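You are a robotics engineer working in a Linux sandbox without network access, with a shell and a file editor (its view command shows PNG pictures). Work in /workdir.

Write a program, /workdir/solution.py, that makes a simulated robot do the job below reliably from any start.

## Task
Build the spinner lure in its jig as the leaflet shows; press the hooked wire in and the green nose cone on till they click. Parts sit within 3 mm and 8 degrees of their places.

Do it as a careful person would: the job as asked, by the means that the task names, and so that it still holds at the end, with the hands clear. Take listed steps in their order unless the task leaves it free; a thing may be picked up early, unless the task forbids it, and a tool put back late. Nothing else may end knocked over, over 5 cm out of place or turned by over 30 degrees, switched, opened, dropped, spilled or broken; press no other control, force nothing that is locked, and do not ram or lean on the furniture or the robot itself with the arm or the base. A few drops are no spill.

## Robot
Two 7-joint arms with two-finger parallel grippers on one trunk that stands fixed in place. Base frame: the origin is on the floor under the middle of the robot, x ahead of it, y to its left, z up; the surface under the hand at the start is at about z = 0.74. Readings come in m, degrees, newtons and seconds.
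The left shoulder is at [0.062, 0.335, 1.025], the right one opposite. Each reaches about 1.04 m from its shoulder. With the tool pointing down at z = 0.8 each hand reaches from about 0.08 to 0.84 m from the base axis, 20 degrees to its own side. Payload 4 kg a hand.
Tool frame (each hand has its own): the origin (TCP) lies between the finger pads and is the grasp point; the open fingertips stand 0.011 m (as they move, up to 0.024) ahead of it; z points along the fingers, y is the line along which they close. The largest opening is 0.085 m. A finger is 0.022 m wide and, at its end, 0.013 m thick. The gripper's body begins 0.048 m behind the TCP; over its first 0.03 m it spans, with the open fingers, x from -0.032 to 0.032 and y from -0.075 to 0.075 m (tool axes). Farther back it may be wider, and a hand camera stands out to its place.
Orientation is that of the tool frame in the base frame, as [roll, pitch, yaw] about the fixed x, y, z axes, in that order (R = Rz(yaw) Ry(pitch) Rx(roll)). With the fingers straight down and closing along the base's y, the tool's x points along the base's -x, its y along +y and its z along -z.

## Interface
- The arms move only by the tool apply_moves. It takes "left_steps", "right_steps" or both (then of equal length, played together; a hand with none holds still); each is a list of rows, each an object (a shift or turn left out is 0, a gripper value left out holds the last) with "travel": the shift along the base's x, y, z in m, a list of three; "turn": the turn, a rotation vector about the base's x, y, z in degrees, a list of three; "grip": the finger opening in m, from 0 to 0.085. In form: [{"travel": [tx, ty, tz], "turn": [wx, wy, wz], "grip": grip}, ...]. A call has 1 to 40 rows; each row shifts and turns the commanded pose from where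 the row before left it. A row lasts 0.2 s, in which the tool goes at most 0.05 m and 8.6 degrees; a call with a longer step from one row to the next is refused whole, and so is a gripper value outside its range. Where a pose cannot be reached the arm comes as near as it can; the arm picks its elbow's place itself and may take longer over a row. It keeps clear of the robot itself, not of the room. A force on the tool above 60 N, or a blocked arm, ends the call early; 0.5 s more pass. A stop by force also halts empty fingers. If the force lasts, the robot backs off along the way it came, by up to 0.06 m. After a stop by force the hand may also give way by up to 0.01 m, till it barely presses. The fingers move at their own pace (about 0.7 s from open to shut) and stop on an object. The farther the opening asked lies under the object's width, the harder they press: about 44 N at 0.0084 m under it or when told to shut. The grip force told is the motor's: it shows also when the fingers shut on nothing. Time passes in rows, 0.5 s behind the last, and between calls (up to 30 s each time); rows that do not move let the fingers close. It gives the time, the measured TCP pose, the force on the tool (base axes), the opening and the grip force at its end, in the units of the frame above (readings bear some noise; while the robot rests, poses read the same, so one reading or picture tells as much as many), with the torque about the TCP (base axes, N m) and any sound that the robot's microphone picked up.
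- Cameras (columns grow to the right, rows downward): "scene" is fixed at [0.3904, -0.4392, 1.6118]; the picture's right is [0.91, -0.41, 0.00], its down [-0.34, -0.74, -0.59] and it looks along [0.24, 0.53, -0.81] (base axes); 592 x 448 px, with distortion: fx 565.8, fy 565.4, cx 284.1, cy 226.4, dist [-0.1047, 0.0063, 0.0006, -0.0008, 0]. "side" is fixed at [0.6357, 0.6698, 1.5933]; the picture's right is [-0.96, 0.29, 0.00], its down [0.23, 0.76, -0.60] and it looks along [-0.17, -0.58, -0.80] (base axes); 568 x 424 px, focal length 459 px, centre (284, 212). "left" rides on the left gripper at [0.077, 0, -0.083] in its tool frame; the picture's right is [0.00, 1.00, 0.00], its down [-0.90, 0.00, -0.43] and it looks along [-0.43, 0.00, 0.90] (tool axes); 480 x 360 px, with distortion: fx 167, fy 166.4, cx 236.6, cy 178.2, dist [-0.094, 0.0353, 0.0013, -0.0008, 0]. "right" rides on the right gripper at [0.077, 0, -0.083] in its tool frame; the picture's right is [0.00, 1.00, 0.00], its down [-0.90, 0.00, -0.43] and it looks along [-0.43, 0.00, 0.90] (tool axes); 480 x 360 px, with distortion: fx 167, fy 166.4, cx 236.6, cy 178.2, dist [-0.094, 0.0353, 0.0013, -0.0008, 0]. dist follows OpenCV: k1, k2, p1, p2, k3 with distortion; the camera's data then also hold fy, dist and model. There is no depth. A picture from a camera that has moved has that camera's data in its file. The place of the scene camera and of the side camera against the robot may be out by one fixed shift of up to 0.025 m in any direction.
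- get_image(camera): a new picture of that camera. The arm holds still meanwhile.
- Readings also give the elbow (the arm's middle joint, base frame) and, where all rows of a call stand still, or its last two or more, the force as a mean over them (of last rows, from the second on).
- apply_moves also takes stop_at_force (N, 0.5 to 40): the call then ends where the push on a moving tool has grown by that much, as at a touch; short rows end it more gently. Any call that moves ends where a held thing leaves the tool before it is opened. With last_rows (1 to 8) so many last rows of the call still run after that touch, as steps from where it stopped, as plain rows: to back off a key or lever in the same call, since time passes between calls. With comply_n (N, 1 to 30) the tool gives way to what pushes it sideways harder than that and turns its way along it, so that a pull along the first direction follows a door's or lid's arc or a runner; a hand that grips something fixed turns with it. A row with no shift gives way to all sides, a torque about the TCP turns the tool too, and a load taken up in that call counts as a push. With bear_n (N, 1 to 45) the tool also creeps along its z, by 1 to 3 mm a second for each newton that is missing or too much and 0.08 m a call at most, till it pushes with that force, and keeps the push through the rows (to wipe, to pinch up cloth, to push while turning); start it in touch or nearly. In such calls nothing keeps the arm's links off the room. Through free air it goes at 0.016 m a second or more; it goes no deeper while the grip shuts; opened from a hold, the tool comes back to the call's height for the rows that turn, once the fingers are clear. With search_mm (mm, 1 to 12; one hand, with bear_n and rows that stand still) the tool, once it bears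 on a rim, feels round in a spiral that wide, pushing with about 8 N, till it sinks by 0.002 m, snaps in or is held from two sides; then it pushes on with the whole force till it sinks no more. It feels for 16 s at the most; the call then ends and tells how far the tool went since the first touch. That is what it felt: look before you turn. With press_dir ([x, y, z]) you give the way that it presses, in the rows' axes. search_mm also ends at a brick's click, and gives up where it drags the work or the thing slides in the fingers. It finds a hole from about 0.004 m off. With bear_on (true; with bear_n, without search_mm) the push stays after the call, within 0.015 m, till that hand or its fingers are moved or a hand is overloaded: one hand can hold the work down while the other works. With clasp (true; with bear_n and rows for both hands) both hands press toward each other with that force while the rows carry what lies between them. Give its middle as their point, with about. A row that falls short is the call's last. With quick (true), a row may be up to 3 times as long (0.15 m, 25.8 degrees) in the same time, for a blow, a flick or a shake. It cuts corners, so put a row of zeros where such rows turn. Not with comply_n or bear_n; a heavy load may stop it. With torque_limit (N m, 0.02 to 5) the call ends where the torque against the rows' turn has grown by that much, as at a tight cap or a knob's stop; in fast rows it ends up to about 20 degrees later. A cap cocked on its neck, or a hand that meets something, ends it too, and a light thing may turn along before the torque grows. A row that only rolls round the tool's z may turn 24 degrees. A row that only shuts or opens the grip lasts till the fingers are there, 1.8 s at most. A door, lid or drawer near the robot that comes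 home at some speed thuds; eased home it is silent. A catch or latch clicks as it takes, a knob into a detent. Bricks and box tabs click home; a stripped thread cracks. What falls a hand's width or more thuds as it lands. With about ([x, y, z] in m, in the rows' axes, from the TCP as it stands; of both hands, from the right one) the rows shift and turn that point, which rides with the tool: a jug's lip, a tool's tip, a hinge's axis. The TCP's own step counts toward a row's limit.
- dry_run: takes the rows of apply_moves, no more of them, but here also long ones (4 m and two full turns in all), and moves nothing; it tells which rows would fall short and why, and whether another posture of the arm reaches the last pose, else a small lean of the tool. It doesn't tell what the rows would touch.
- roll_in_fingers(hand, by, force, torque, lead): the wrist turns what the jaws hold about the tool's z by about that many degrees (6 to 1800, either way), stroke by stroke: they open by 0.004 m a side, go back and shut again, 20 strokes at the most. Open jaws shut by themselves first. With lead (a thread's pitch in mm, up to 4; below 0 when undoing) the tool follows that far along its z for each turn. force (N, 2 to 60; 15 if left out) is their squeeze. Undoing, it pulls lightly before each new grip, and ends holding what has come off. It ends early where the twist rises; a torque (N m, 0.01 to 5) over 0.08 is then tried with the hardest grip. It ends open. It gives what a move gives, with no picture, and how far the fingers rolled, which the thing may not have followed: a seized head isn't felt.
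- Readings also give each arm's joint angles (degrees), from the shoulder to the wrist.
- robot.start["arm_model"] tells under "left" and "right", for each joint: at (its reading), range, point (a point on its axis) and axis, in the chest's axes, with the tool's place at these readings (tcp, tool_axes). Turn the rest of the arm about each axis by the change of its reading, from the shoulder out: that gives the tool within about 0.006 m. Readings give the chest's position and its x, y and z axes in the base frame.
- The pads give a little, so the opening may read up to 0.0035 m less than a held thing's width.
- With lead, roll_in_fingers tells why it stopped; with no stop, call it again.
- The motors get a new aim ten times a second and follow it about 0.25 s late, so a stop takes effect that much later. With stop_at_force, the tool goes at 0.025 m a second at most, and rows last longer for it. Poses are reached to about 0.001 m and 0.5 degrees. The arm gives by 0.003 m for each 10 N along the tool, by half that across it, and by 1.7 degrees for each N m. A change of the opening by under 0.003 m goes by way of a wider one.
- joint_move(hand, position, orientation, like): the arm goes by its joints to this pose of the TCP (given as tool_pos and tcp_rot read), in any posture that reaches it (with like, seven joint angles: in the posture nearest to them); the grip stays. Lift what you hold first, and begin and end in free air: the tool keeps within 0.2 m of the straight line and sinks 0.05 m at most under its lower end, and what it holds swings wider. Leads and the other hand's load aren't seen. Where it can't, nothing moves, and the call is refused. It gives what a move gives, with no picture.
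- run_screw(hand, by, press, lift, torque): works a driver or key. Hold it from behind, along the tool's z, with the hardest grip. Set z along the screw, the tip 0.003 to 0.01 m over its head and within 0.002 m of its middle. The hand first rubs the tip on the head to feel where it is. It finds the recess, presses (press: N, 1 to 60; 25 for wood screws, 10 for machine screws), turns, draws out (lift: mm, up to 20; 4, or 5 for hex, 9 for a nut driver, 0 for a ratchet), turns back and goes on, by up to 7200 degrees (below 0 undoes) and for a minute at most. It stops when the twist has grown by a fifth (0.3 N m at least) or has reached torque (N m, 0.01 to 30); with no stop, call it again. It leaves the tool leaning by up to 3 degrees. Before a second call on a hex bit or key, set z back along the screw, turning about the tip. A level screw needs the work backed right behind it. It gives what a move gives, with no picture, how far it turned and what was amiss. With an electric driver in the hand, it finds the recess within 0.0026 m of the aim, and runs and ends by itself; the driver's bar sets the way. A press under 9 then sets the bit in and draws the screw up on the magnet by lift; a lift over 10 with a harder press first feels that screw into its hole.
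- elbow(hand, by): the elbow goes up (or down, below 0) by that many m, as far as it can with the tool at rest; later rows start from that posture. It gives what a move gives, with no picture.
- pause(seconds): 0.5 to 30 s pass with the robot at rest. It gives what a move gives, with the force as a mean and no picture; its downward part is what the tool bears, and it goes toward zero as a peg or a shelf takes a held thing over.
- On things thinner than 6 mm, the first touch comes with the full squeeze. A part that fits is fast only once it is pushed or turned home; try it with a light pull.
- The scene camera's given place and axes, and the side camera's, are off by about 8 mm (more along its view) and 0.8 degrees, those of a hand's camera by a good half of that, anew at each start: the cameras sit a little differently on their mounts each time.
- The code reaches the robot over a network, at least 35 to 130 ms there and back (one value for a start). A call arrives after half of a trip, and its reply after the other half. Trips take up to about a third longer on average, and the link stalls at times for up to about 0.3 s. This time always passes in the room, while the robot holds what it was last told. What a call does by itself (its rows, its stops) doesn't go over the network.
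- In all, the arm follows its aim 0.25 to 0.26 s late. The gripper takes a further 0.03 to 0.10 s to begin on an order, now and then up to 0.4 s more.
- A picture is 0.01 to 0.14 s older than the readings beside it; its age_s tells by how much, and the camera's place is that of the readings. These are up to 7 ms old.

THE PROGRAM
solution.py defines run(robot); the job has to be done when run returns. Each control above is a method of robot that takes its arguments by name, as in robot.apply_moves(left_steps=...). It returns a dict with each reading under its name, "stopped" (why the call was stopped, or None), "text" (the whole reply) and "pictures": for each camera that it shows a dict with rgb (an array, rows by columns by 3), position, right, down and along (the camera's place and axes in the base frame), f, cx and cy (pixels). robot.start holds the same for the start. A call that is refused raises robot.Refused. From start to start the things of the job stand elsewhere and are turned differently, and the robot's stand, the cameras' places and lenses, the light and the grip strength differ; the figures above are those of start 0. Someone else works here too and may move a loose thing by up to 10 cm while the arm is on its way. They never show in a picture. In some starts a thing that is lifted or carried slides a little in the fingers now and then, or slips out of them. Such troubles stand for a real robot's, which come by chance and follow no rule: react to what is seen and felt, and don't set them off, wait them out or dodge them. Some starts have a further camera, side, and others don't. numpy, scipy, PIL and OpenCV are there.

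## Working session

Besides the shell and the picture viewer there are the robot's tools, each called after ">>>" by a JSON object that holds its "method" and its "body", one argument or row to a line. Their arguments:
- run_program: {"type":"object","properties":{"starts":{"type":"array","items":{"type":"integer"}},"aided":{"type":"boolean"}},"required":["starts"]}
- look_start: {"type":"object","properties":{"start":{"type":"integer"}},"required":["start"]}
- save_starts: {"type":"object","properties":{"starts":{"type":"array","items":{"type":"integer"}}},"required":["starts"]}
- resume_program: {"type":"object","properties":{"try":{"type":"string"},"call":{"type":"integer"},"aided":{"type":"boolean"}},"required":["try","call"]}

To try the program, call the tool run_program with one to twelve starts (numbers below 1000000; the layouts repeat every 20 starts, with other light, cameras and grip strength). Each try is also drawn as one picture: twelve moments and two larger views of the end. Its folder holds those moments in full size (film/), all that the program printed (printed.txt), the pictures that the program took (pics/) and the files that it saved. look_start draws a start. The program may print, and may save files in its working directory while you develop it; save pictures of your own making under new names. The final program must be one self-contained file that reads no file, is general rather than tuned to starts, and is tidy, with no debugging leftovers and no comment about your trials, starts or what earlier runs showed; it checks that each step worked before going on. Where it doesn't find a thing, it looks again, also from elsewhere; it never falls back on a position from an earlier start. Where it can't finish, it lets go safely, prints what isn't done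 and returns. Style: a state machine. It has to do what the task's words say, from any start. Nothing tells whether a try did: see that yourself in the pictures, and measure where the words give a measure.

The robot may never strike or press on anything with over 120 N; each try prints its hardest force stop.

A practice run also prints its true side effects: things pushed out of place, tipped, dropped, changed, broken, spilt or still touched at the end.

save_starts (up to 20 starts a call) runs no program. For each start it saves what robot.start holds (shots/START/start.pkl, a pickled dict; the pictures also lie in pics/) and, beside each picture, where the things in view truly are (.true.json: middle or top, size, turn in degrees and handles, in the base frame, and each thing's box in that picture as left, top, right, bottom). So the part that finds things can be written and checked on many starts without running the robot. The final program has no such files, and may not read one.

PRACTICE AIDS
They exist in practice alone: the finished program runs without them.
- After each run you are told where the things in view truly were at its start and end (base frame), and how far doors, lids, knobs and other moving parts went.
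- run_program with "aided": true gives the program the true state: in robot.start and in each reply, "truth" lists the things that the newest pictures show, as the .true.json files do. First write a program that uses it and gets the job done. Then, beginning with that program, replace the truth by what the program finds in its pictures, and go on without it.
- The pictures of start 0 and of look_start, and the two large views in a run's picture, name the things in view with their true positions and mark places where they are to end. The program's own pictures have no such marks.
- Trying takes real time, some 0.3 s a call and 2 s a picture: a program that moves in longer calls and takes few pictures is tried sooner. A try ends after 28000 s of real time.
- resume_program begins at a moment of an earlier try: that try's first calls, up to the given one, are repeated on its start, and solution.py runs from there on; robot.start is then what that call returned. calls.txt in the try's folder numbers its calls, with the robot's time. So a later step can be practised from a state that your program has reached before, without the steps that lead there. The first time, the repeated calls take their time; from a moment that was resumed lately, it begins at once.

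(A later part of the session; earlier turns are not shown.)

```bash
cd /workdir/dev; cat e_wire.py f_parts.py
```

```text
# ------------------------------------------------------------ the hooked wire
# Its frame has the origin in the collar, z toward the tip and x toward the hook's point.

WIRE_RADIUS, COLLAR_RADIUS, COLLAR_HALF = 0.0015, 0.006, 0.007
WIRE_TIP, WIRE_FOOT, BEND = 0.1145, -0.0605, 0.013


def wire_sketch():
    """Points along the wire's middle with their tangents, the shaft's first."""
    knee = WIRE_FOOT + WIRE_RADIUS + BEND
    shaft = np.r_[np.arange(knee + 0.004, -0.01, 0.004), np.arange(0.012, WIRE_TIP - 0.001, 0.004)]
    leg = np.arange(knee + 0.004, -0.013, 0.004)
    bend = np.radians(np.arange(0, 181, 15))
    points = np.vstack([np.outer(shaft, UP), np.outer(leg, UP) + 2 * BEND * EX,
                        np.column_stack([BEND - BEND * np.cos(bend), 0 * bend, knee - BEND * np.sin(bend)])])
    tangents = np.vstack([np.tile(UP, (len(shaft) + len(leg), 1)),
                          np.column_stack([np.sin(bend), 0 * bend, -np.cos(bend)])])
    return points, tangents, len(shaft)


WIRE_POINTS, WIRE_TANGENTS, SHAFT_POINTS = wire_sketch()
WIRE_BALLS = np.vstack([np.column_stack([WIRE_POINTS, np.full(len(WIRE_POINTS), 0.002)]),
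                        [[0, 0, z, COLLAR_RADIUS + 0.001] for z in (-0.004, 0.004)],
                        [[0, 0, WIRE_TIP - 0.001, 0.002], [2 * BEND, 0, -0.012, 0.002]]])


def shifted(image, dx, dy):
    return cv2.warpAffine(image, np.array([[1, 0, dx], [0, 1, dy]], float), image.shape[1::-1],
                          borderMode=cv2.BORDER_REPLICATE)


def stands_out(core, one_side, other_side):
    """How much a thing differs, in the same way, from what lies on both sides of it."""
    return np.sqrt(np.clip(np.sum((core - one_side) * (core - other_side), -1), 0, None)) / (core.mean(-1) + 25)


def ridges(image, signs, full):
    """Where a picture has a thin line that differs from both of its sides in one of the given ways."""
    image, best = blur(image, 0.6), 0
    for direction in range(0, 180, 30):
        for width in (2.0, 3.2):
            dx, dy, _ = width * level(direction)
            one, other = image - shifted(image, dx, dy), image - shifted(image, -dx, -dy)
            for sign in signs:
                best = np.maximum(best, np.minimum(sign * one, sign * other))
    lines = np.clip((best / (image + 25) - 0.025) / full, 0, 1)
    return blur(lines, 0.8) * 0.6 + blur(lines, 2.0)


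def white_lines(rgb):
    return ridges(rgb.min(-1), [1], 0.15)


def any_lines(rgb):
    return ridges(rgb.mean(-1), [1, -1], 0.1)


def darkness(rgb):
    """Where the picture is a dark grey, against what lies round about."""
    bright = blur(rgb.max(-1), 0.8)
    ground = blur(cv2.morphologyEx(bright, cv2.MORPH_CLOSE, np.ones((21, 21))), 2)
    return np.clip((0.85 - (bright + 5) / (ground + 5)) / 0.35, 0, 1)


def wire_score(views, pose, lines=white_lines):
    """A measure, for poses near the given one, of how well the pictures show the wire there."""
    points = np.vstack([WIRE_POINTS[::2], [[0, 0, z] for z in (-0.004, 0, 0.004)]])
    weights = np.r_[np.ones(len(points) - 3), np.full(3, 3.0)]
    seen = [weights * view.sees(pose.out(points)) for view in views]

    def score(places, axes):
        total = np.zeros(len(places))
        for view, weight in zip(views, seen):
            if weight.any():
                pixels = view.project(placed(points, places, axes))
                total += np.hstack([sample(view.map(lines), pixels[:, :-3]),
                                    sample(view.map(darkness), pixels[:, -3:])]) @ weight
        return total / max(np.sum(seen), min(1.5, 0.35 * len(views) ** 2) * weights.sum())

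    return score


def match_wire(view, pose, reach):
    sideways = unit(np.cross(UP, pose.into(view.camera.p)))
    points = np.vstack([WIRE_POINTS, np.zeros((2, 3))])
    tangents = np.vstack([WIRE_TANGENTS, UP, sideways])
    radii = np.r_[np.full(len(WIRE_POINTS), WIRE_RADIUS), COLLAR_RADIUS, COLLAR_HALF]
    weights = np.r_[np.ones(len(WIRE_POINTS)), 3, 6]
    keep = view.sees(pose.out(points), 4)
    spots, tangents = pose.out(points[keep]), tangents[keep] @ pose.R.T
    pixels, normals = outline_normals(view, spots, tangents, tangents)
    half = (radii[keep] * view.scale(spots))[:, None, None]
    steps = np.arange(-reach - 0.5, reach + 0.51, 0.5)
    way = normals[:, None]

    def band(offset):
        middle = pixels[:, None] + (steps[:, None] + offset) * way
        return np.mean([sample(view.rgb, middle + k * way[..., ::-1] * [0.8, -0.8]) for k in (-1, 1)], 0)

    inner = np.maximum(0.4 * half, half - 1.1)
    core, sides = (band(-inner) + band(inner)) / 2, (band(-half - 1.1), band(half + 1.1))
    lighter = 2 * core.min(-1) > (sides[0] + sides[1]).min(-1)
    expected = np.where((radii[keep] == WIRE_RADIUS)[:, None], lighter | (pose.z[2] > 0.4), ~lighter)
    offsets, strength = peaks(steps, stands_out(core, *sides) * np.where(expected, 1, 0.4))
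    return points[keep], pixels + offsets[:, None] * normals, normals, weights[keep] * np.clip(strength / 0.1 - 0.7, 0, 1)


def fit_wire(views, pose, shift=0.005, turns=(4, 4, 15)):
    """The wire's pose near a guess, and how well the pictures bear it out. Lying, it shines; upright, it may not."""
    spread = np.r_[shift * np.ones(3), np.radians(turns)]
    lines = any_lines if pose.z[2] > 0.4 else white_lines
    score = wire_score(views, pose, lines)

    def held_back(places, axes):
        return score(places, axes) - 0.005 * np.sum((pose.into(places) / spread[:3]) ** 2, 1)

    found, _ = fit(views, pose, match_wire, (2.5, 1.5, 1.5), spread, climb(held_back, pose, spread)[1])
    return found, wire_score(views, found, lines)(found.p[None], found.R[None])[0]


def find_wire(views, ground):
    """Look for the wire where it lies: a dark collar with a thin shaft and a hook on it."""
    grid = ground.grid(0.010)
    dark = mosaic(views, darkness, grid)
    blobs = blur(dark, 2) - blur(dark, 5)
    results = []
    for row, column in summits(blobs, 9, 6):
        collar = grid[row, column]
        tries = [(collar + rise * UP, frame(level(heading) + slope * UP, level(heading + side)))
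                 for heading in range(0, 360, 3) for side in (90, -90)
                 for rise in (-0.004, 0.005) for slope in (-0.12, 0, 0.12)]
        places, axes = (np.array(a) for a in zip(*tries))
        near = [view for view in views if view.sees(collar[None])[0]]
        scores = np.concatenate([wire_score(near, Pose(collar, axes[i]))(places[i:i + 60], axes[i:i + 60])
                                 for i in range(0, len(places), 60)])
        results.append((scores.max(), Pose(places[scores.argmax()], axes[scores.argmax()])))
    results.sort(key=lambda result: -result[0])
    return max((fit_wire(views, pose) for _, pose in results[:2]), key=lambda result: result[1], default=(None, 0))


def shaft_offset(view, wire, lowest):
    """Where a picture shows the standing wire's bare shaft: a level direction, the offset along it, and a weight."""
    points = wire.out(np.outer(np.arange(max(lowest, WIRE_TIP - 0.04), WIRE_TIP - 0.0015, 0.001), UP))
    sideways = unit(np.cross(wire.z, view.camera.p - points[0]))
    points = points[view.sees(points, 4)]
    if len(points) < 3:
        return sideways, 0.0, 0.0
    steps = np.arange(-6, 6.01, 0.25) * MM
    beside = WIRE_RADIUS + 1.3 / view.scale(points[0])

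    def band(offset):
        return sample(view.rgb, view.project(points[:, None] + (steps[:, None] + offset) * sideways))

    sides = band(-beside), band(beside)
    plain = np.minimum(np.mean([stands_out(band(k * MM), *sides) for k in (-0.8, 0, 0.8)], 0), 0.3).mean(0)
    offsets, strength = peaks(steps, (ndimage.gaussian_filter1d(plain, 1.5) * np.exp(-(steps / 0.008) ** 2))[None])
    return sideways, offsets[0], float(np.clip(strength[0] / 0.04 - 0.5, 0, 1))


def fit_shaft(views, wire, lowest):
    """The standing wire, shifted to where the pictures show its shaft above a height in its frame."""
    ways, offsets, weights = (np.array(a) for a in zip(*(shaft_offset(view, wire, lowest) for view in views)))
    weighted = ways.T * weights
    return wire.moved(np.linalg.solve(weighted @ ways + 0.05 * np.eye(3), weighted @ offsets)), weights.sum()


# ------------------------------------------------------------ the round parts
# A part's frame has the origin at half its height and z along its bore, toward its top.

def sphere_directions(count):
    z = np.linspace(1, -1, count)
    around = 2.399963 * np.arange(count)
    return np.column_stack([np.sqrt(1 - z * z) * np.cos(around), np.sqrt(1 - z * z) * np.sin(around), z])


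AXES = sphere_directions(700)
NUDGES = np.vstack([sphere_directions(30) * size for size in (0.3, 0.65, 1)])


def touching_planes(view, part, near):
    """Planes through the camera that touch the part's outline: normals, offsets and pixels to the metre."""
    if not view.sees(near[None], 0, solid=False)[0]:
        return None
    patches, scale = view.map(part.patches), view.scale(near)
    rays = np.array([level(a)[:2] for a in range(0, 360, 6)])
    inside = np.round(view.project(near) + np.vstack([rays * r * part.reach * scale for r in (0.2, 0.5, 0.8)]))
    counts = np.bincount(sample(patches, inside).astype(int))[1:]
    if counts.sum() < 15:
        return None
    patch = (patches == counts.argmax() + 1).astype(np.uint8)
    hull = cv2.convexHull(cv2.findNonZero(patch))
    cv2.fillConvexPoly(patch, hull, 1)
    middle = np.argwhere(patch).mean(0)[::-1]
    steps = np.arange(0, 2.5 * part.reach * scale, 0.25)
    length = 0.25 * sample(patch.astype(np.float32), middle + steps[:, None] * rays[:, None]).sum(1)
    edges, strength = falling_edges(view.map(part.tinted), middle + (length[:, None] + 0.4) * rays, rays, 2)
    length = ndimage.gaussian_filter1d(ndimage.median_filter(norm(edges - middle), 3, mode="wrap"), 0.8, mode="wrap")
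    edges = middle + length[:, None] * rays
    spots = view.camera.p + view.rays(edges) * norm(near - view.camera.p)
    good = view.sees(spots, 1) & (strength > 0.25 * np.median(strength))
    good = ndimage.minimum_filter1d(good, 3, mode="wrap")
    outward = rays[::2]
    farthest = (outward @ edges.T).argmax(1)
    outward, marks = outward[good[farthest]], edges[farthest[good[farthest]]]
    normals = unit(np.cross(view.rays(marks + outward[:, ::-1] * [-1, 1]), view.rays(marks)))
    return normals, normals @ view.camera.p, np.full(len(normals), scale)


def brightness(rgb):
    return rgb.max(-1)


def bore_evidence(view, part, middles, axes):
    """How plainly a picture shows the bore's dark mouth where each pose has it."""
    facing = np.sum(axes * unit(view.camera.p - middles), 1)
    mouths = view.project(middles + axes * (np.sign(facing) * (part.half - 0.002))[:, None])
    ring = np.array([level(a)[:2] for a in range(0, 360, 45)]) * view.scale(middles[0])
    bright = view.map(brightness)
    typical = np.percentile(sample(bright, view.project(middles[0]) + np.vstack([ring * 0.003, ring * 0.005])), 60)
    values = np.clip(sample(bright, mouths[:, None] + np.vstack([ring * 0.001, ring * 0.004])) / (typical + 1), 0, 1)
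    contrast = np.sort(values[:, 8:])[:, 1:5].mean(1) - values[:, :8].mean(1)
    shown = np.clip(np.abs(facing) * 4 - 1.4, 0, 1) * ((facing < 0) | part.bored_through)
    return (np.clip(contrast, 0, 1) - 0.08) * shown


def fit_round(views, part, guess, slack, firmness=0.0):
    """A round part's pose from its outlines and bore, and the share of the outlines that agrees.

    slack is how far the guess may be off along its axes. With no firmness the part may lie
    any way, and upright is likeliest; else its bore keeps near that of the guess.
    """
    found = [(view, touching_planes(view, part, guess.p)) for view in views]
    found = [(view, planes) for view, planes in found if planes is not None and len(planes[0]) >= 8]
    if not found:
        return guess, 0.0
    normals, offsets, scales = (np.concatenate(a) for a in zip(*(planes for _, planes in found)))
    J = np.column_stack([normals * scales[:, None], np.ones(len(scales))])
    prior = np.zeros((4, 4))
    prior[:3, :3], prior[3, 3] = guess.R @ np.diag(1 / np.square(slack * np.ones(3))) @ guess.R.T, 10

    def judged(axes):
        wanted = (offsets - normals @ guess.p - part.extent(axes @ normals.T)) * scales
        trust = np.ones_like(wanted)
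        for width in (2.0, 0.8, 0.5, 0.5):
            weighted = trust[:, :, None] * J
            x = np.linalg.solve(weighted.transpose(0, 2, 1) @ J + prior, (wanted[:, None] @ weighted)[:, 0, :, None])[..., 0]
            error = wanted - x @ J.T
            trust = 1 / (1 + (error / width) ** 2)
        middles = guess.p + x[:, :3]
        cost = 0.25 * np.sum(np.log1p((error / 0.5) ** 2), 1) + np.sum(x @ prior * x, 1)
        cost -= 15 * sum(np.minimum(view.scale(guess.p) / 1000, 1.5) ** 2 * bore_evidence(view, part, middles, axes)
                         for view, _ in found)
        cost += firmness * (angle(axes, guess.z) / 10) ** 2 if firmness else 6 * (axes[:, 2] < -0.5)
        return cost, middles, np.mean(np.abs(error) < 0.7, 1)

    axes = np.vstack([guess.z, AXES[AXES @ (guess.z if firmness else UP)
                                    > (0.6 if firmness else -0.05 if part.reversible else -2)]])
    for spread in (0.08, 0.025, 0):
        cost, middles, shares = judged(axes)
        best = cost.argmin()
        axes = unit(axes[best] + spread * np.vstack([np.zeros(3), NUDGES]))
    pose, share = Pose(middles[best], swing(guess.z, axes[0]) @ guess.R), shares[best]
    likeliest = guess.z if firmness else UP
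    plain, middles, shares = judged(likeliest[None])
    if plain[0] < cost[best] + 2.5 or angle(pose.z, likeliest) < (5 if firmness else 12):
        pose, share = Pose(middles[0], swing(guess.z, likeliest) @ guess.R), shares[0]
    return pose, share * len(found) / max(len(found), sum(view.sees(pose.p[None], 8)[0] for view in views))


def find_round(views, part, ground):
    """The places where the part may lie, each with a measure of how well it fits, the best first."""
    grid = ground.grid(0.015)
    spots = blur(mosaic(views, part.coloured, grid), 3)
    results = []
    for row, column in summits(spots, 8, 4):
        if spots[row, column] > 0.1:
            pose, share = fit_round(views, part, Pose(grid[row, column]), 0.015)
            if share and -0.002 < pose.p[2] - ground.table_z - 0.005 < 0.03:
                results.append((pose, share))
    return sorted(results, key=lambda result: -result[1])


def pale_on_green(rgb):
    return rgb[..., 0] / (rgb[..., 1] + 10)


def fit_eye(views, pose, half):
    """A cone's pose with x in the plane of its eye, from the pictures that look along the cone."""
    above = [view for view in views if angle(view.camera.p - pose.p, pose.z) < 28 and view.sees(pose.p[None], 0)[0]]
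    if not above:
        return pose
    ring = np.array([0.003 * bearing(0, slant) + (half + 0.003) * UP for slant in np.linspace(-90, 90, 9)])
    points, weights = np.vstack([ring, ring + 0.002 * EY, ring - 0.002 * EY]), np.repeat([1, -0.5, -0.5], len(ring))
    places = pose.out(level_grid((-0.0012, -0.0012), (0.0013, 0.0013), 0, 0.0003).reshape(-1, 3))

    def score(axes):
        spots = placed(points, places, axes[None])
        return sum(view.scale(pose.p) ** 3 * sample(view.map(pale_on_green), view.project(spots)) @ weights
                   for view in above).max()

    turns = [pose.R @ turn(UP, heading) for heading in range(-90, 90)]
    return Pose(pose.p, turns[ndimage.gaussian_filter1d([score(axes) for axes in turns], 8, mode="wrap").argmax()])
```

```bash
cd /workdir/dev; cat g_propeller.py k_grasp.py l_things.py
```

```text
# -------------------------------------------------------------- the propeller
# Its frame has x along the blades.

HUB_RADIUS, HUB_HALF, BLADE_TIP, BLADE_PITCH = 0.006, 0.007, 0.0283, 28


def blade_outline():
    """Points round the edges of both blades, with their tangents."""
    half = np.array([(8, 4.2), (11, 5.2), (14, 6.2), (17, 7.1), (20, 7.8), (23, 6.7), (25.6, 4.9), (27.5, 2.3)]) * MM
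    flat = np.vstack([half, (BLADE_TIP, 0), half[::-1] * [1, -1]])
    blade = np.column_stack([flat, np.zeros(len(flat))]) @ turn(EX, BLADE_PITCH).T
    tangents = unit(np.gradient(blade, axis=0))
    return np.vstack([blade, blade * [-1, -1, 1]]), np.vstack([tangents, tangents * [-1, -1, 1]])


BLADE_POINTS, BLADE_TANGENTS = blade_outline()
CIRCLE = np.array([level(a) for a in range(0, 360, 30)])
SECTIONS = np.eye(8)[[0] * 6 + [1] * 5 + [2] * 6 + [3] * 6 + [4] * 5 + [5] * 6
                     + [6, 6, 7, 7, 7, 6] * 2 + [6, 7, 7] * 2 + [7] * 6]


def edge_field(rgb):
    """For each pixel, how plainly an edge runs there, as a vector at twice the angle of its normal."""
    smooth = blur(rgb, 0.6)
    dx, dy = (cv2.Scharr(smooth, -1, *order) / 32 for order in ((1, 0), (0, 1)))
    field = np.stack([np.mean(dx * dx - dy * dy, -1), np.mean(2 * dx * dy, -1)], -1)
    field /= (blur(smooth.mean(-1), 2)[..., None] + 20) ** 2
    field /= norm(field)[..., None] + 0.035 ** 2
    grey = np.clip((0.5 - np.ptp(smooth, axis=-1) / (smooth.max(-1) + 10)) / 0.2, 0, 1)
    return field * ndimage.maximum_filter(grey, 3)[..., None]


def doubled(tangents):
    x, y = tangents[..., 0], tangents[..., 1]
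    return np.stack([y * y - x * x, -2 * x * y], -1) / np.maximum(x * x + y * y, 1e-18)[..., None]


def propeller_outline(eye, places, axes):
    """The edges that an eye sees of the propeller at many poses: points and tangents in its frame."""
    toward = unit(np.einsum("ni,nij->nj", eye - places, axes))
    face, aside = np.outer(np.sign(toward[:, 2]) * HUB_HALF, UP)[:, None], unit(np.cross(UP, toward))[:, None]
    flank = [side * HUB_RADIUS * aside + z * UP for side in (-1, 1) for z in (-0.004, 0, 0.004)]
    points = np.concatenate([BLADE_POINTS + 0 * face, face + HUB_RADIUS * CIRCLE, face * 0.65 + 0.0023 * CIRCLE[::2],
                             *flank], 1)
    return points, np.vstack([BLADE_TANGENTS, np.cross(UP, CIRCLE), np.cross(UP, CIRCLE[::2]), np.tile(UP, (6, 1))])


def propeller_score(views, pose):
    """A measure, for poses near the given one, of how well the pictures show the propeller there."""
    seen = [view.sees(pose.out(propeller_outline(view.camera.p, pose.p[None], pose.R[None])[0][0]), 2)
            * min(view.scale(pose.p) / 1000, 1.5) for view in views]
    weights = np.sum(seen, 0) @ SECTIONS + 1

    def score(places, axes):
        total = np.zeros((len(places), len(weights)))
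        for view, weight in zip(views, seen):
            if weight.any():
                points, tangents = propeller_outline(view.camera.p, places, axes)
                pixels = view.project(placed(points, places, axes))
                steps = view.project(placed(points + 1e-4 * tangents, places, axes)) - pixels
                total += np.sum(sample(view.map(edge_field), pixels) * doubled(steps), -1) * weight @ SECTIONS
        return np.exp(np.log(np.maximum((total + 0.2) / weights, -0.1) + 0.15).mean(1)) - 0.15

    return score


def distinctness(views, pose):
    """How much better the propeller fits at a pose than slid along its blades, as it would on a straight edge."""
    slides = np.array([0, -0.014, -0.007, 0.007, 0.014])
    scores = propeller_score(views, pose)(pose.out(np.outer(slides, EX)), np.tile(pose.R, (5, 1, 1)))
    return scores[0] - scores[1:].mean()


def fit_propeller(views, pose, shift=0.002, lean=5, roll=8):
    """The propeller's pose near a guess, and how well the pictures bear it out."""
    spread = np.r_[shift * np.ones(3), np.radians([roll, lean, lean])]
    _, pose = climb(propeller_score(views, pose), pose, spread, 7, 160)
    _, pose = climb(propeller_score(views, pose), pose, spread / 3, 7, 120)
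    return (pose if pose.z[2] > 0 else pose @ Pose([0, 0, 0], turn(EX, 180))), distinctness(views, pose)


def find_propeller(views, ground):
    """Look for the propeller where it lies: two blade outlines and a hub's."""
    step = 0.0015
    grid = ground.grid(0.012, step)
    field, count = 0, 0.3
    for view in views:
        seen = view.sees(grid, 5) * np.clip(view.scale(grid) / 800, 0, 1) ** 2
        field, count = field + seen[..., None] * edge_field(sample(view.rgb, view.project(grid))), count + seen
    field = blur((field / count[..., None]).astype(np.float32), 0.8)
    rows, columns = field.shape[:2]
    field = np.pad(field, ((22, 22), (22, 22), (0, 0))).transpose(2, 0, 1).copy()

    def response(points, tangents):
        cells = np.round(points[:, :2] / step).astype(int) + 22
        total = sum(a * field[0, r:r + rows, c:c + columns] + b * field[1, r:r + rows, c:c + columns]
                    for (r, c), (a, b) in zip(cells, doubled(tangents[:, 1::-1]).tolist()))
        return cv2.dilate(np.clip(total / len(points), 0, 1), np.ones((3, 3)))

    points, tangents = propeller_outline(UP, np.zeros((1, 3)), np.eye(3)[None])
    headings = np.arange(0, 180, 10)
    scores = np.array([np.prod([response(points[0, section] @ turn(UP, h).T, tangents[section] @ turn(UP, h).T) + 0.04
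                                for section in SECTIONS.T > 0], 0) for h in headings])
    results = []
    for row, column in summits(blur(scores.max(0), 1), 8, 7):
        start = Pose(grid[row, column], turn(UP, headings[scores[:, row, column].argmax()]))
        near = [view for view in views if view.sees(start.p[None])[0]]
        for roll in (0, 45, -45, 90):
            pose = start @ Pose([0, 0, 0], turn(EX, roll))
            _, pose = climb(propeller_score(near, pose), pose, [0.002, 0.002, 0.003, 0.25, 0.12, 0.12], 4, 100)
            results.append((distinctness(near, pose), pose))
    results.sort(key=lambda result: -result[0])
    return max((fit_propeller(views, pose) for _, pose in results[:3]), key=lambda result: result[1], default=(None, 0))


# --------------------------------------------------------------------- grasps

def finger_points(gap):
    """Points in the tool frame on the ends of both fingers."""
    return np.array([[x, side * (gap / 2 + y), tip_reach(gap) - z] for side in (-1, 1)
                     for x in (-0.011, -0.004, 0.004, 0.011)
                     for y, z in ((0, 0), (0.005, 0), (0.01, 0), (0.013, 0.004), (0.013, 0.02), (0, 0.02), (0.016, 0.035))])


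def hand_room(pose, gaps, balls):
    """How far the hand stays from some balls, at these openings."""
    if len(balls) == 0:
        return np.inf
    local, least = pose.into(balls[:, :3])[:, None], np.inf
    for gap in gaps:
        middles, half = finger_boxes(gap)
        rest = hand_balls(gap)[4:]
        distances = np.hstack([box_distance(local - middles, half), norm(local - rest[:, :3]) - rest[:, 3]])
        least = min(least, (distances.min(1) - balls[:, 3]).min())
    return least


class Grasp:
    """A way to take a thing: the tool's pose, the opening to come with and the width that is gripped."""

    def __init__(self, pose, opening, width, cost):
        self.pose, self.opening, self.width, self.cost = pose, opening, width, cost
        self.above, self.q = pose.moved(0.05 * UP), None


def pinch(room, others, point, axes, width, deepest, cost=0.0, corner=False):
    """A list with the best grasp of a point with these tool axes, empty where the fingers have no room.

    The point comes as deep between the pads as the ground allows: from their ends or, for a
    leaning tool, from their lower corners. others are balls that the hand should keep clear of.
    """
    grasps = []
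    for spare in (0.016, 0.011, 0.007):
        gaps = np.linspace(width, width + spare, 3)
        depths = np.arange(deepest, 0.0012, -0.0004)
        places = point - np.column_stack([(depths - 0.011) * corner, 0 * depths, tip_reach(width) - depths]) @ axes.T
        fingers = np.vstack([finger_points(gap) for gap in gaps]) @ axes.T
        clear = room.distance(places[:, None] + fingers, ("parts",)).min(1) > 0.8 * MM
        if clear.any():
            pose, depth = Pose(places[clear.argmax()], axes), depths[clear.argmax()]
            free = min(hand_room(pose, gaps, others), 0.004)
            grasps.append(Grasp(pose, width + spare, width, cost + 10 * np.clip(1 - depth / 0.0045, 0, 1) ** 2
                                + 6 * (1 - free / 0.004) ** 2 + 120 * (0.016 - spare)))
    return sorted(grasps, key=lambda grasp: grasp.cost)[:1]


def reachable(arm, grasps, limit, onward=lambda grasp: 0.0):
    """The cheapest grasp that the arm reaches, or None; onward tells the cost of what has to follow it."""
    best, least = None, np.inf
    for grasp in sorted(grasps, key=lambda grasp: grasp.cost):
        if grasp.cost > min(least - 0.3, limit):
            break
        grasp.q, cost = arm.posture(grasp.above, 0.002, gap=grasp.opening)
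        if grasp.q is None or grasp.cost + cost > least:
            continue
        low = arm.kin.refined(grasp.q, grasp.pose)
        if low is None or arm.clearance(low, grasp.opening, reaching=True)[0] < 0.001:
            continue
        cost += grasp.cost + onward(grasp)
        if cost < least:
            best, least = grasp, cost
    return best


# ------------------------------------------------------------ the lure's things
# Each can be found in pictures, fitted near a guess (lying or held), and grasped.

ALL_ROUND = range(-180, 180, 20)


class Wire:
    name, balls = "hooked wire", WIRE_BALLS

    def find(self, views, ground):
        pose, score = find_wire(views, ground)
        return pose if score > 0.35 else None

    def inspect(self, arm, guess):
        """Close pictures of the thing where it lies."""
        points = guess.out([[0.005, 0, 0.02], [0, 0, WIRE_TIP], [BEND, 0, WIRE_FOOT], [2 * BEND, 0, 0]])
        along = heading_of(guess.z)
        views = arm.look_at(points, (0.16, 0.2), ALL_ROUND, (0, 15))
        return views + arm.look_at(points, (0.17, 0.21), [along + side + off for off in (0, -25, 25) for side in (90, -90)],
                                   (40, 30))

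    def fit(self, views, guess):
        pose, score = fit_wire(views, guess, 0.003, (2, 2, 8))
        return pose if score > 0.4 else None

    def fit_held(self, views, guess):
        pose, score = fit_wire(views, guess, 0.003, (2, 2, 6))
        return pose if score > 0.3 else None

    def grasps(self, room, pose, others):
        """Grasps from above on the collar or the shaft."""
        down = unit(-UP + pose.z * pose.z[2])
        hook = balls_at(pose, WIRE_BALLS[WIRE_BALLS[:, 0] > 0.004] - [0, 0, 0, 0.002])
        return [grasp for along in (0.005, 0.022, -0.022, 0.03, 0.04, 0.05, 0.06) for way in (1, -1)
                for grasp in pinch(room, np.vstack([others, hook]), pose.out([0, 0, along]), frame(down, way * pose.z),
                                   2 * (COLLAR_RADIUS if abs(along) < 0.015 else WIRE_RADIUS), 0.008, 15 * abs(along))]

    rough_grasps = grasps


class Part:
    """A part that is threaded on: rings (height, radius) of its shape and its grip height in mm, and its colour."""

    reversible, keyed, bored_through = False, False, True

    def __init__(self, name, rings, grip, tint=None, hues=None):
        self.name, self.tint, self.hues = name, tint, hues
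        heights, self.radii = np.array(rings).T * MM
        self.half = heights[-1] / 2
        self.levels, self.grip = heights - self.half, grip * MM - self.half
        self.width = 2 * self.radii.max()
        self.reach = np.hypot(self.levels, self.radii).max()
        self.balls = np.array([[*level(a)[:2] * (r - 0.004), np.clip(z, 0.003 - self.half, self.half - 0.003), 0.004]
                               for z in np.linspace(-self.half, self.half, 5) for a in range(0, 360, 36)
                               for r in [np.interp(z * 0.85, self.levels, self.radii)]])

    def tinted(self, rgb):
        """Above 0 where the picture has this part's colour."""
        return rgb @ np.array(self.tint, np.float32)

    def coloured(self, rgb):
        smooth = blur(rgb, 0.6)
        hue = (cv2.cvtColor(smooth, cv2.COLOR_RGB2HSV)[..., 0] + 60) % 360 - 60
        return (self.tinted(smooth) > 1.5) & (hue > self.hues[0]) & (hue < self.hues[1])

    def patches(self, rgb):
        mask = cv2.morphologyEx(self.coloured(rgb).astype(np.uint8), cv2.MORPH_CLOSE, np.ones((3, 3)))
        return ndimage.label(ndimage.binary_fill_holes(mask))[0]

    def extent(self, slopes):
        """How far the part reaches along directions whose parts along its bore are given."""
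        slopes = np.asarray(slopes)[..., None]
        return (self.levels * slopes + self.radii * np.sqrt(np.clip(1 - slopes ** 2, 0, 1))).max(-1)

    def find(self, views, ground):
        rivals = [part for part in PARTS if part.tint == self.tint == YELLOWISH and part is not self]
        return next((pose for pose, share in find_round(views, self, ground)
                     if share > 0.5 and all(fit_round(views, rival, pose, 0.01)[1] < share for rival in rivals)), None)

    def inspect(self, arm, guess):
        views = arm.look_at(guess.p, (0.14, 0.17), ALL_ROUND, (38, 28))
        views += arm.look_at(guess.p, (0.105, 0.125, 0.15, 0.18), ALL_ROUND, (0, 12), (32, 20, 5))
        pose = self.fit(views, guess)
        if pose is not None and angle(pose.z, UP) > 12:
            ways = (180, 0) if abs(pose.z[2]) < 0.4 else (180 * (pose.z[2] > 0),)
            views += arm.look_at(pose.p, (0.14, 0.17),
                                 [heading_of(pose.z) + way + off for off in (0, -30, 30) for way in ways], (42, 28))
        return views

    def fit(self, views, guess):
        pose, share = fit_round(views, self, guess, 0.004)
        return pose if share > 0.65 else None

    def fit_held(self, views, guess):
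        pose, share = fit_round(views, self, guess, np.array([0.003, 0.003, 0.001]), 1)
        return pose if share > 0.5 else None

    def holds(self):
        """Headings in the part's frame from which the fingers may come, with the width and a cost for each."""
        return [(heading, self.width, 0) for heading in range(0, 360, 15)]

    def grasps(self, room, pose, others):
        """Grasps from which the part can be threaded: the fingers lean against its bore and end above its foot."""
        grasps = []
        for end in [pose, pose @ Pose([0, 0, 0], turn(EX, 180))][:1 + self.reversible]:
            for (heading, width, cost), tilt in itertools.product(self.holds(), (38, 50, 62)):
                axes = end.R @ leaning(heading, tilt)
                if axes[2, 2] < -0.4 and abs(axes[2, 1]) < 0.45:
                    deepest = min((self.grip + self.half - 0.0009) / bearing(0, tilt).sum(), 0.008)
                    grasps += pinch(room, others, end.out([0, 0, self.grip]), axes, width, deepest,
                                    cost + (tilt - 38) / 12 + 6 * abs(axes[2, 1]), corner=True)
        return grasps

    def rough_grasps(self, room, pose, others):
        """Grasps that do to carry the part to a better place."""
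        return [grasp for heading in range(0, 360, 15) for tilt in (0, 25)
                for slope in [level(heading + 90) @ pose.z]
                for grasp in pinch(room, others, pose.p, leaning(heading, tilt),
                                   self.extent(slope) + self.extent(-slope), 0.008, 8 * abs(slope), corner=tilt > 0)]


class Bead(Part):
    reversible = True

    def __init__(self, name, diameter, height, tint, hues):
        rings = [(z + height / 2, np.sqrt(diameter ** 2 / 4 - z * z)) for z in np.linspace(-height / 2, height / 2, 11)]
        super().__init__(name, rings, height / 2, tint, hues)


class Cone(Part):
    keyed, bored_through = True, False

    def fit(self, views, guess):
        pose = super().fit(views, guess)
        return pose and fit_eye(views, pose, self.half)


class Propeller(Part):
    reversible, keyed = True, True

    def __init__(self):
        super().__init__("propeller", [(0, HUB_RADIUS / MM), (2 * HUB_HALF / MM, HUB_RADIUS / MM)], HUB_HALF / MM)
        self.balls = np.vstack([self.balls, np.column_stack([BLADE_POINTS, np.full(len(BLADE_POINTS), 0.001)])])

    def find(self, views, ground):
        pose, score = find_propeller(views, ground)
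        return pose if score > 0.28 else None

    def fit(self, views, guess):
        pose, score = max((fit_propeller(views, guess @ Pose([0, 0, 0], turn(EX, roll))) for roll in (0, -20, 20)),
                          key=lambda result: result[1])
        if angle(pose.z, UP) < 11:
            pose = Pose(pose.p, swing(pose.z, UP) @ pose.R)
        return pose if score > 0.33 else None

    def fit_held(self, views, guess):
        pose, score = fit_propeller(views, guess, np.array([0.002, 0.001, 0.0007]), 3, 3)
        if angle(pose.z, guess.z) < 8:
            pose = Pose(pose.p, swing(pose.z, guess.z) @ pose.R)
        return pose if score > 0.22 else None

    def holds(self):
        return [(0, self.width, 0), (180, self.width, 0), (90, 2 * BLADE_TIP, 2), (270, 2 * BLADE_TIP, 2)]

    def rough_grasps(self, room, pose, others):
        """Grasps across a blade, the steeper the better."""
        grasps = []
        for side in (-1, 1):
            slope = abs((pose.R @ turn(EX, side * BLADE_PITCH))[2, 1])
            for way in (0, 180):
                grasps += pinch(room, others, pose.out([side * 0.021, 0, 0]), leaning(heading_of(pose.x) + way, 0),
                                0.002 + 0.016 * np.sqrt(1 - slope ** 2), 0.008, 2 - 2 * slope)
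        return grasps


REDDISH, YELLOWISH, GREENISH = (0.8, -1.25, 0), (0.2, 0.27, -1), (-0.85, 1, -0.4)
WIRE = Wire()
PARTS = [
    Part("orange skirt", [(0, 13.2), (3, 13.2), (10, 11.8), (18, 9.6), (26, 7.2)], 7, REDDISH, (12, 31)),
    Part("brass body", [(0, 7.6), (4, 8.9), (9, 9.4), (15, 9.1), (22, 7.9), (28, 6.0)], 11, YELLOWISH, (29, 65)),
    Bead("red bead", 18, 15, REDDISH, (-25, 12)),
    Propeller(),
    Bead("yellow bead", 16, 13, YELLOWISH, (33, 65)),
    Cone("nose cone", [(0, 7.2), (11, 7.3), (15, 6.3), (18, 4.9), (21, 3.0)], 7, GREENISH, (80, 170)),
]
```

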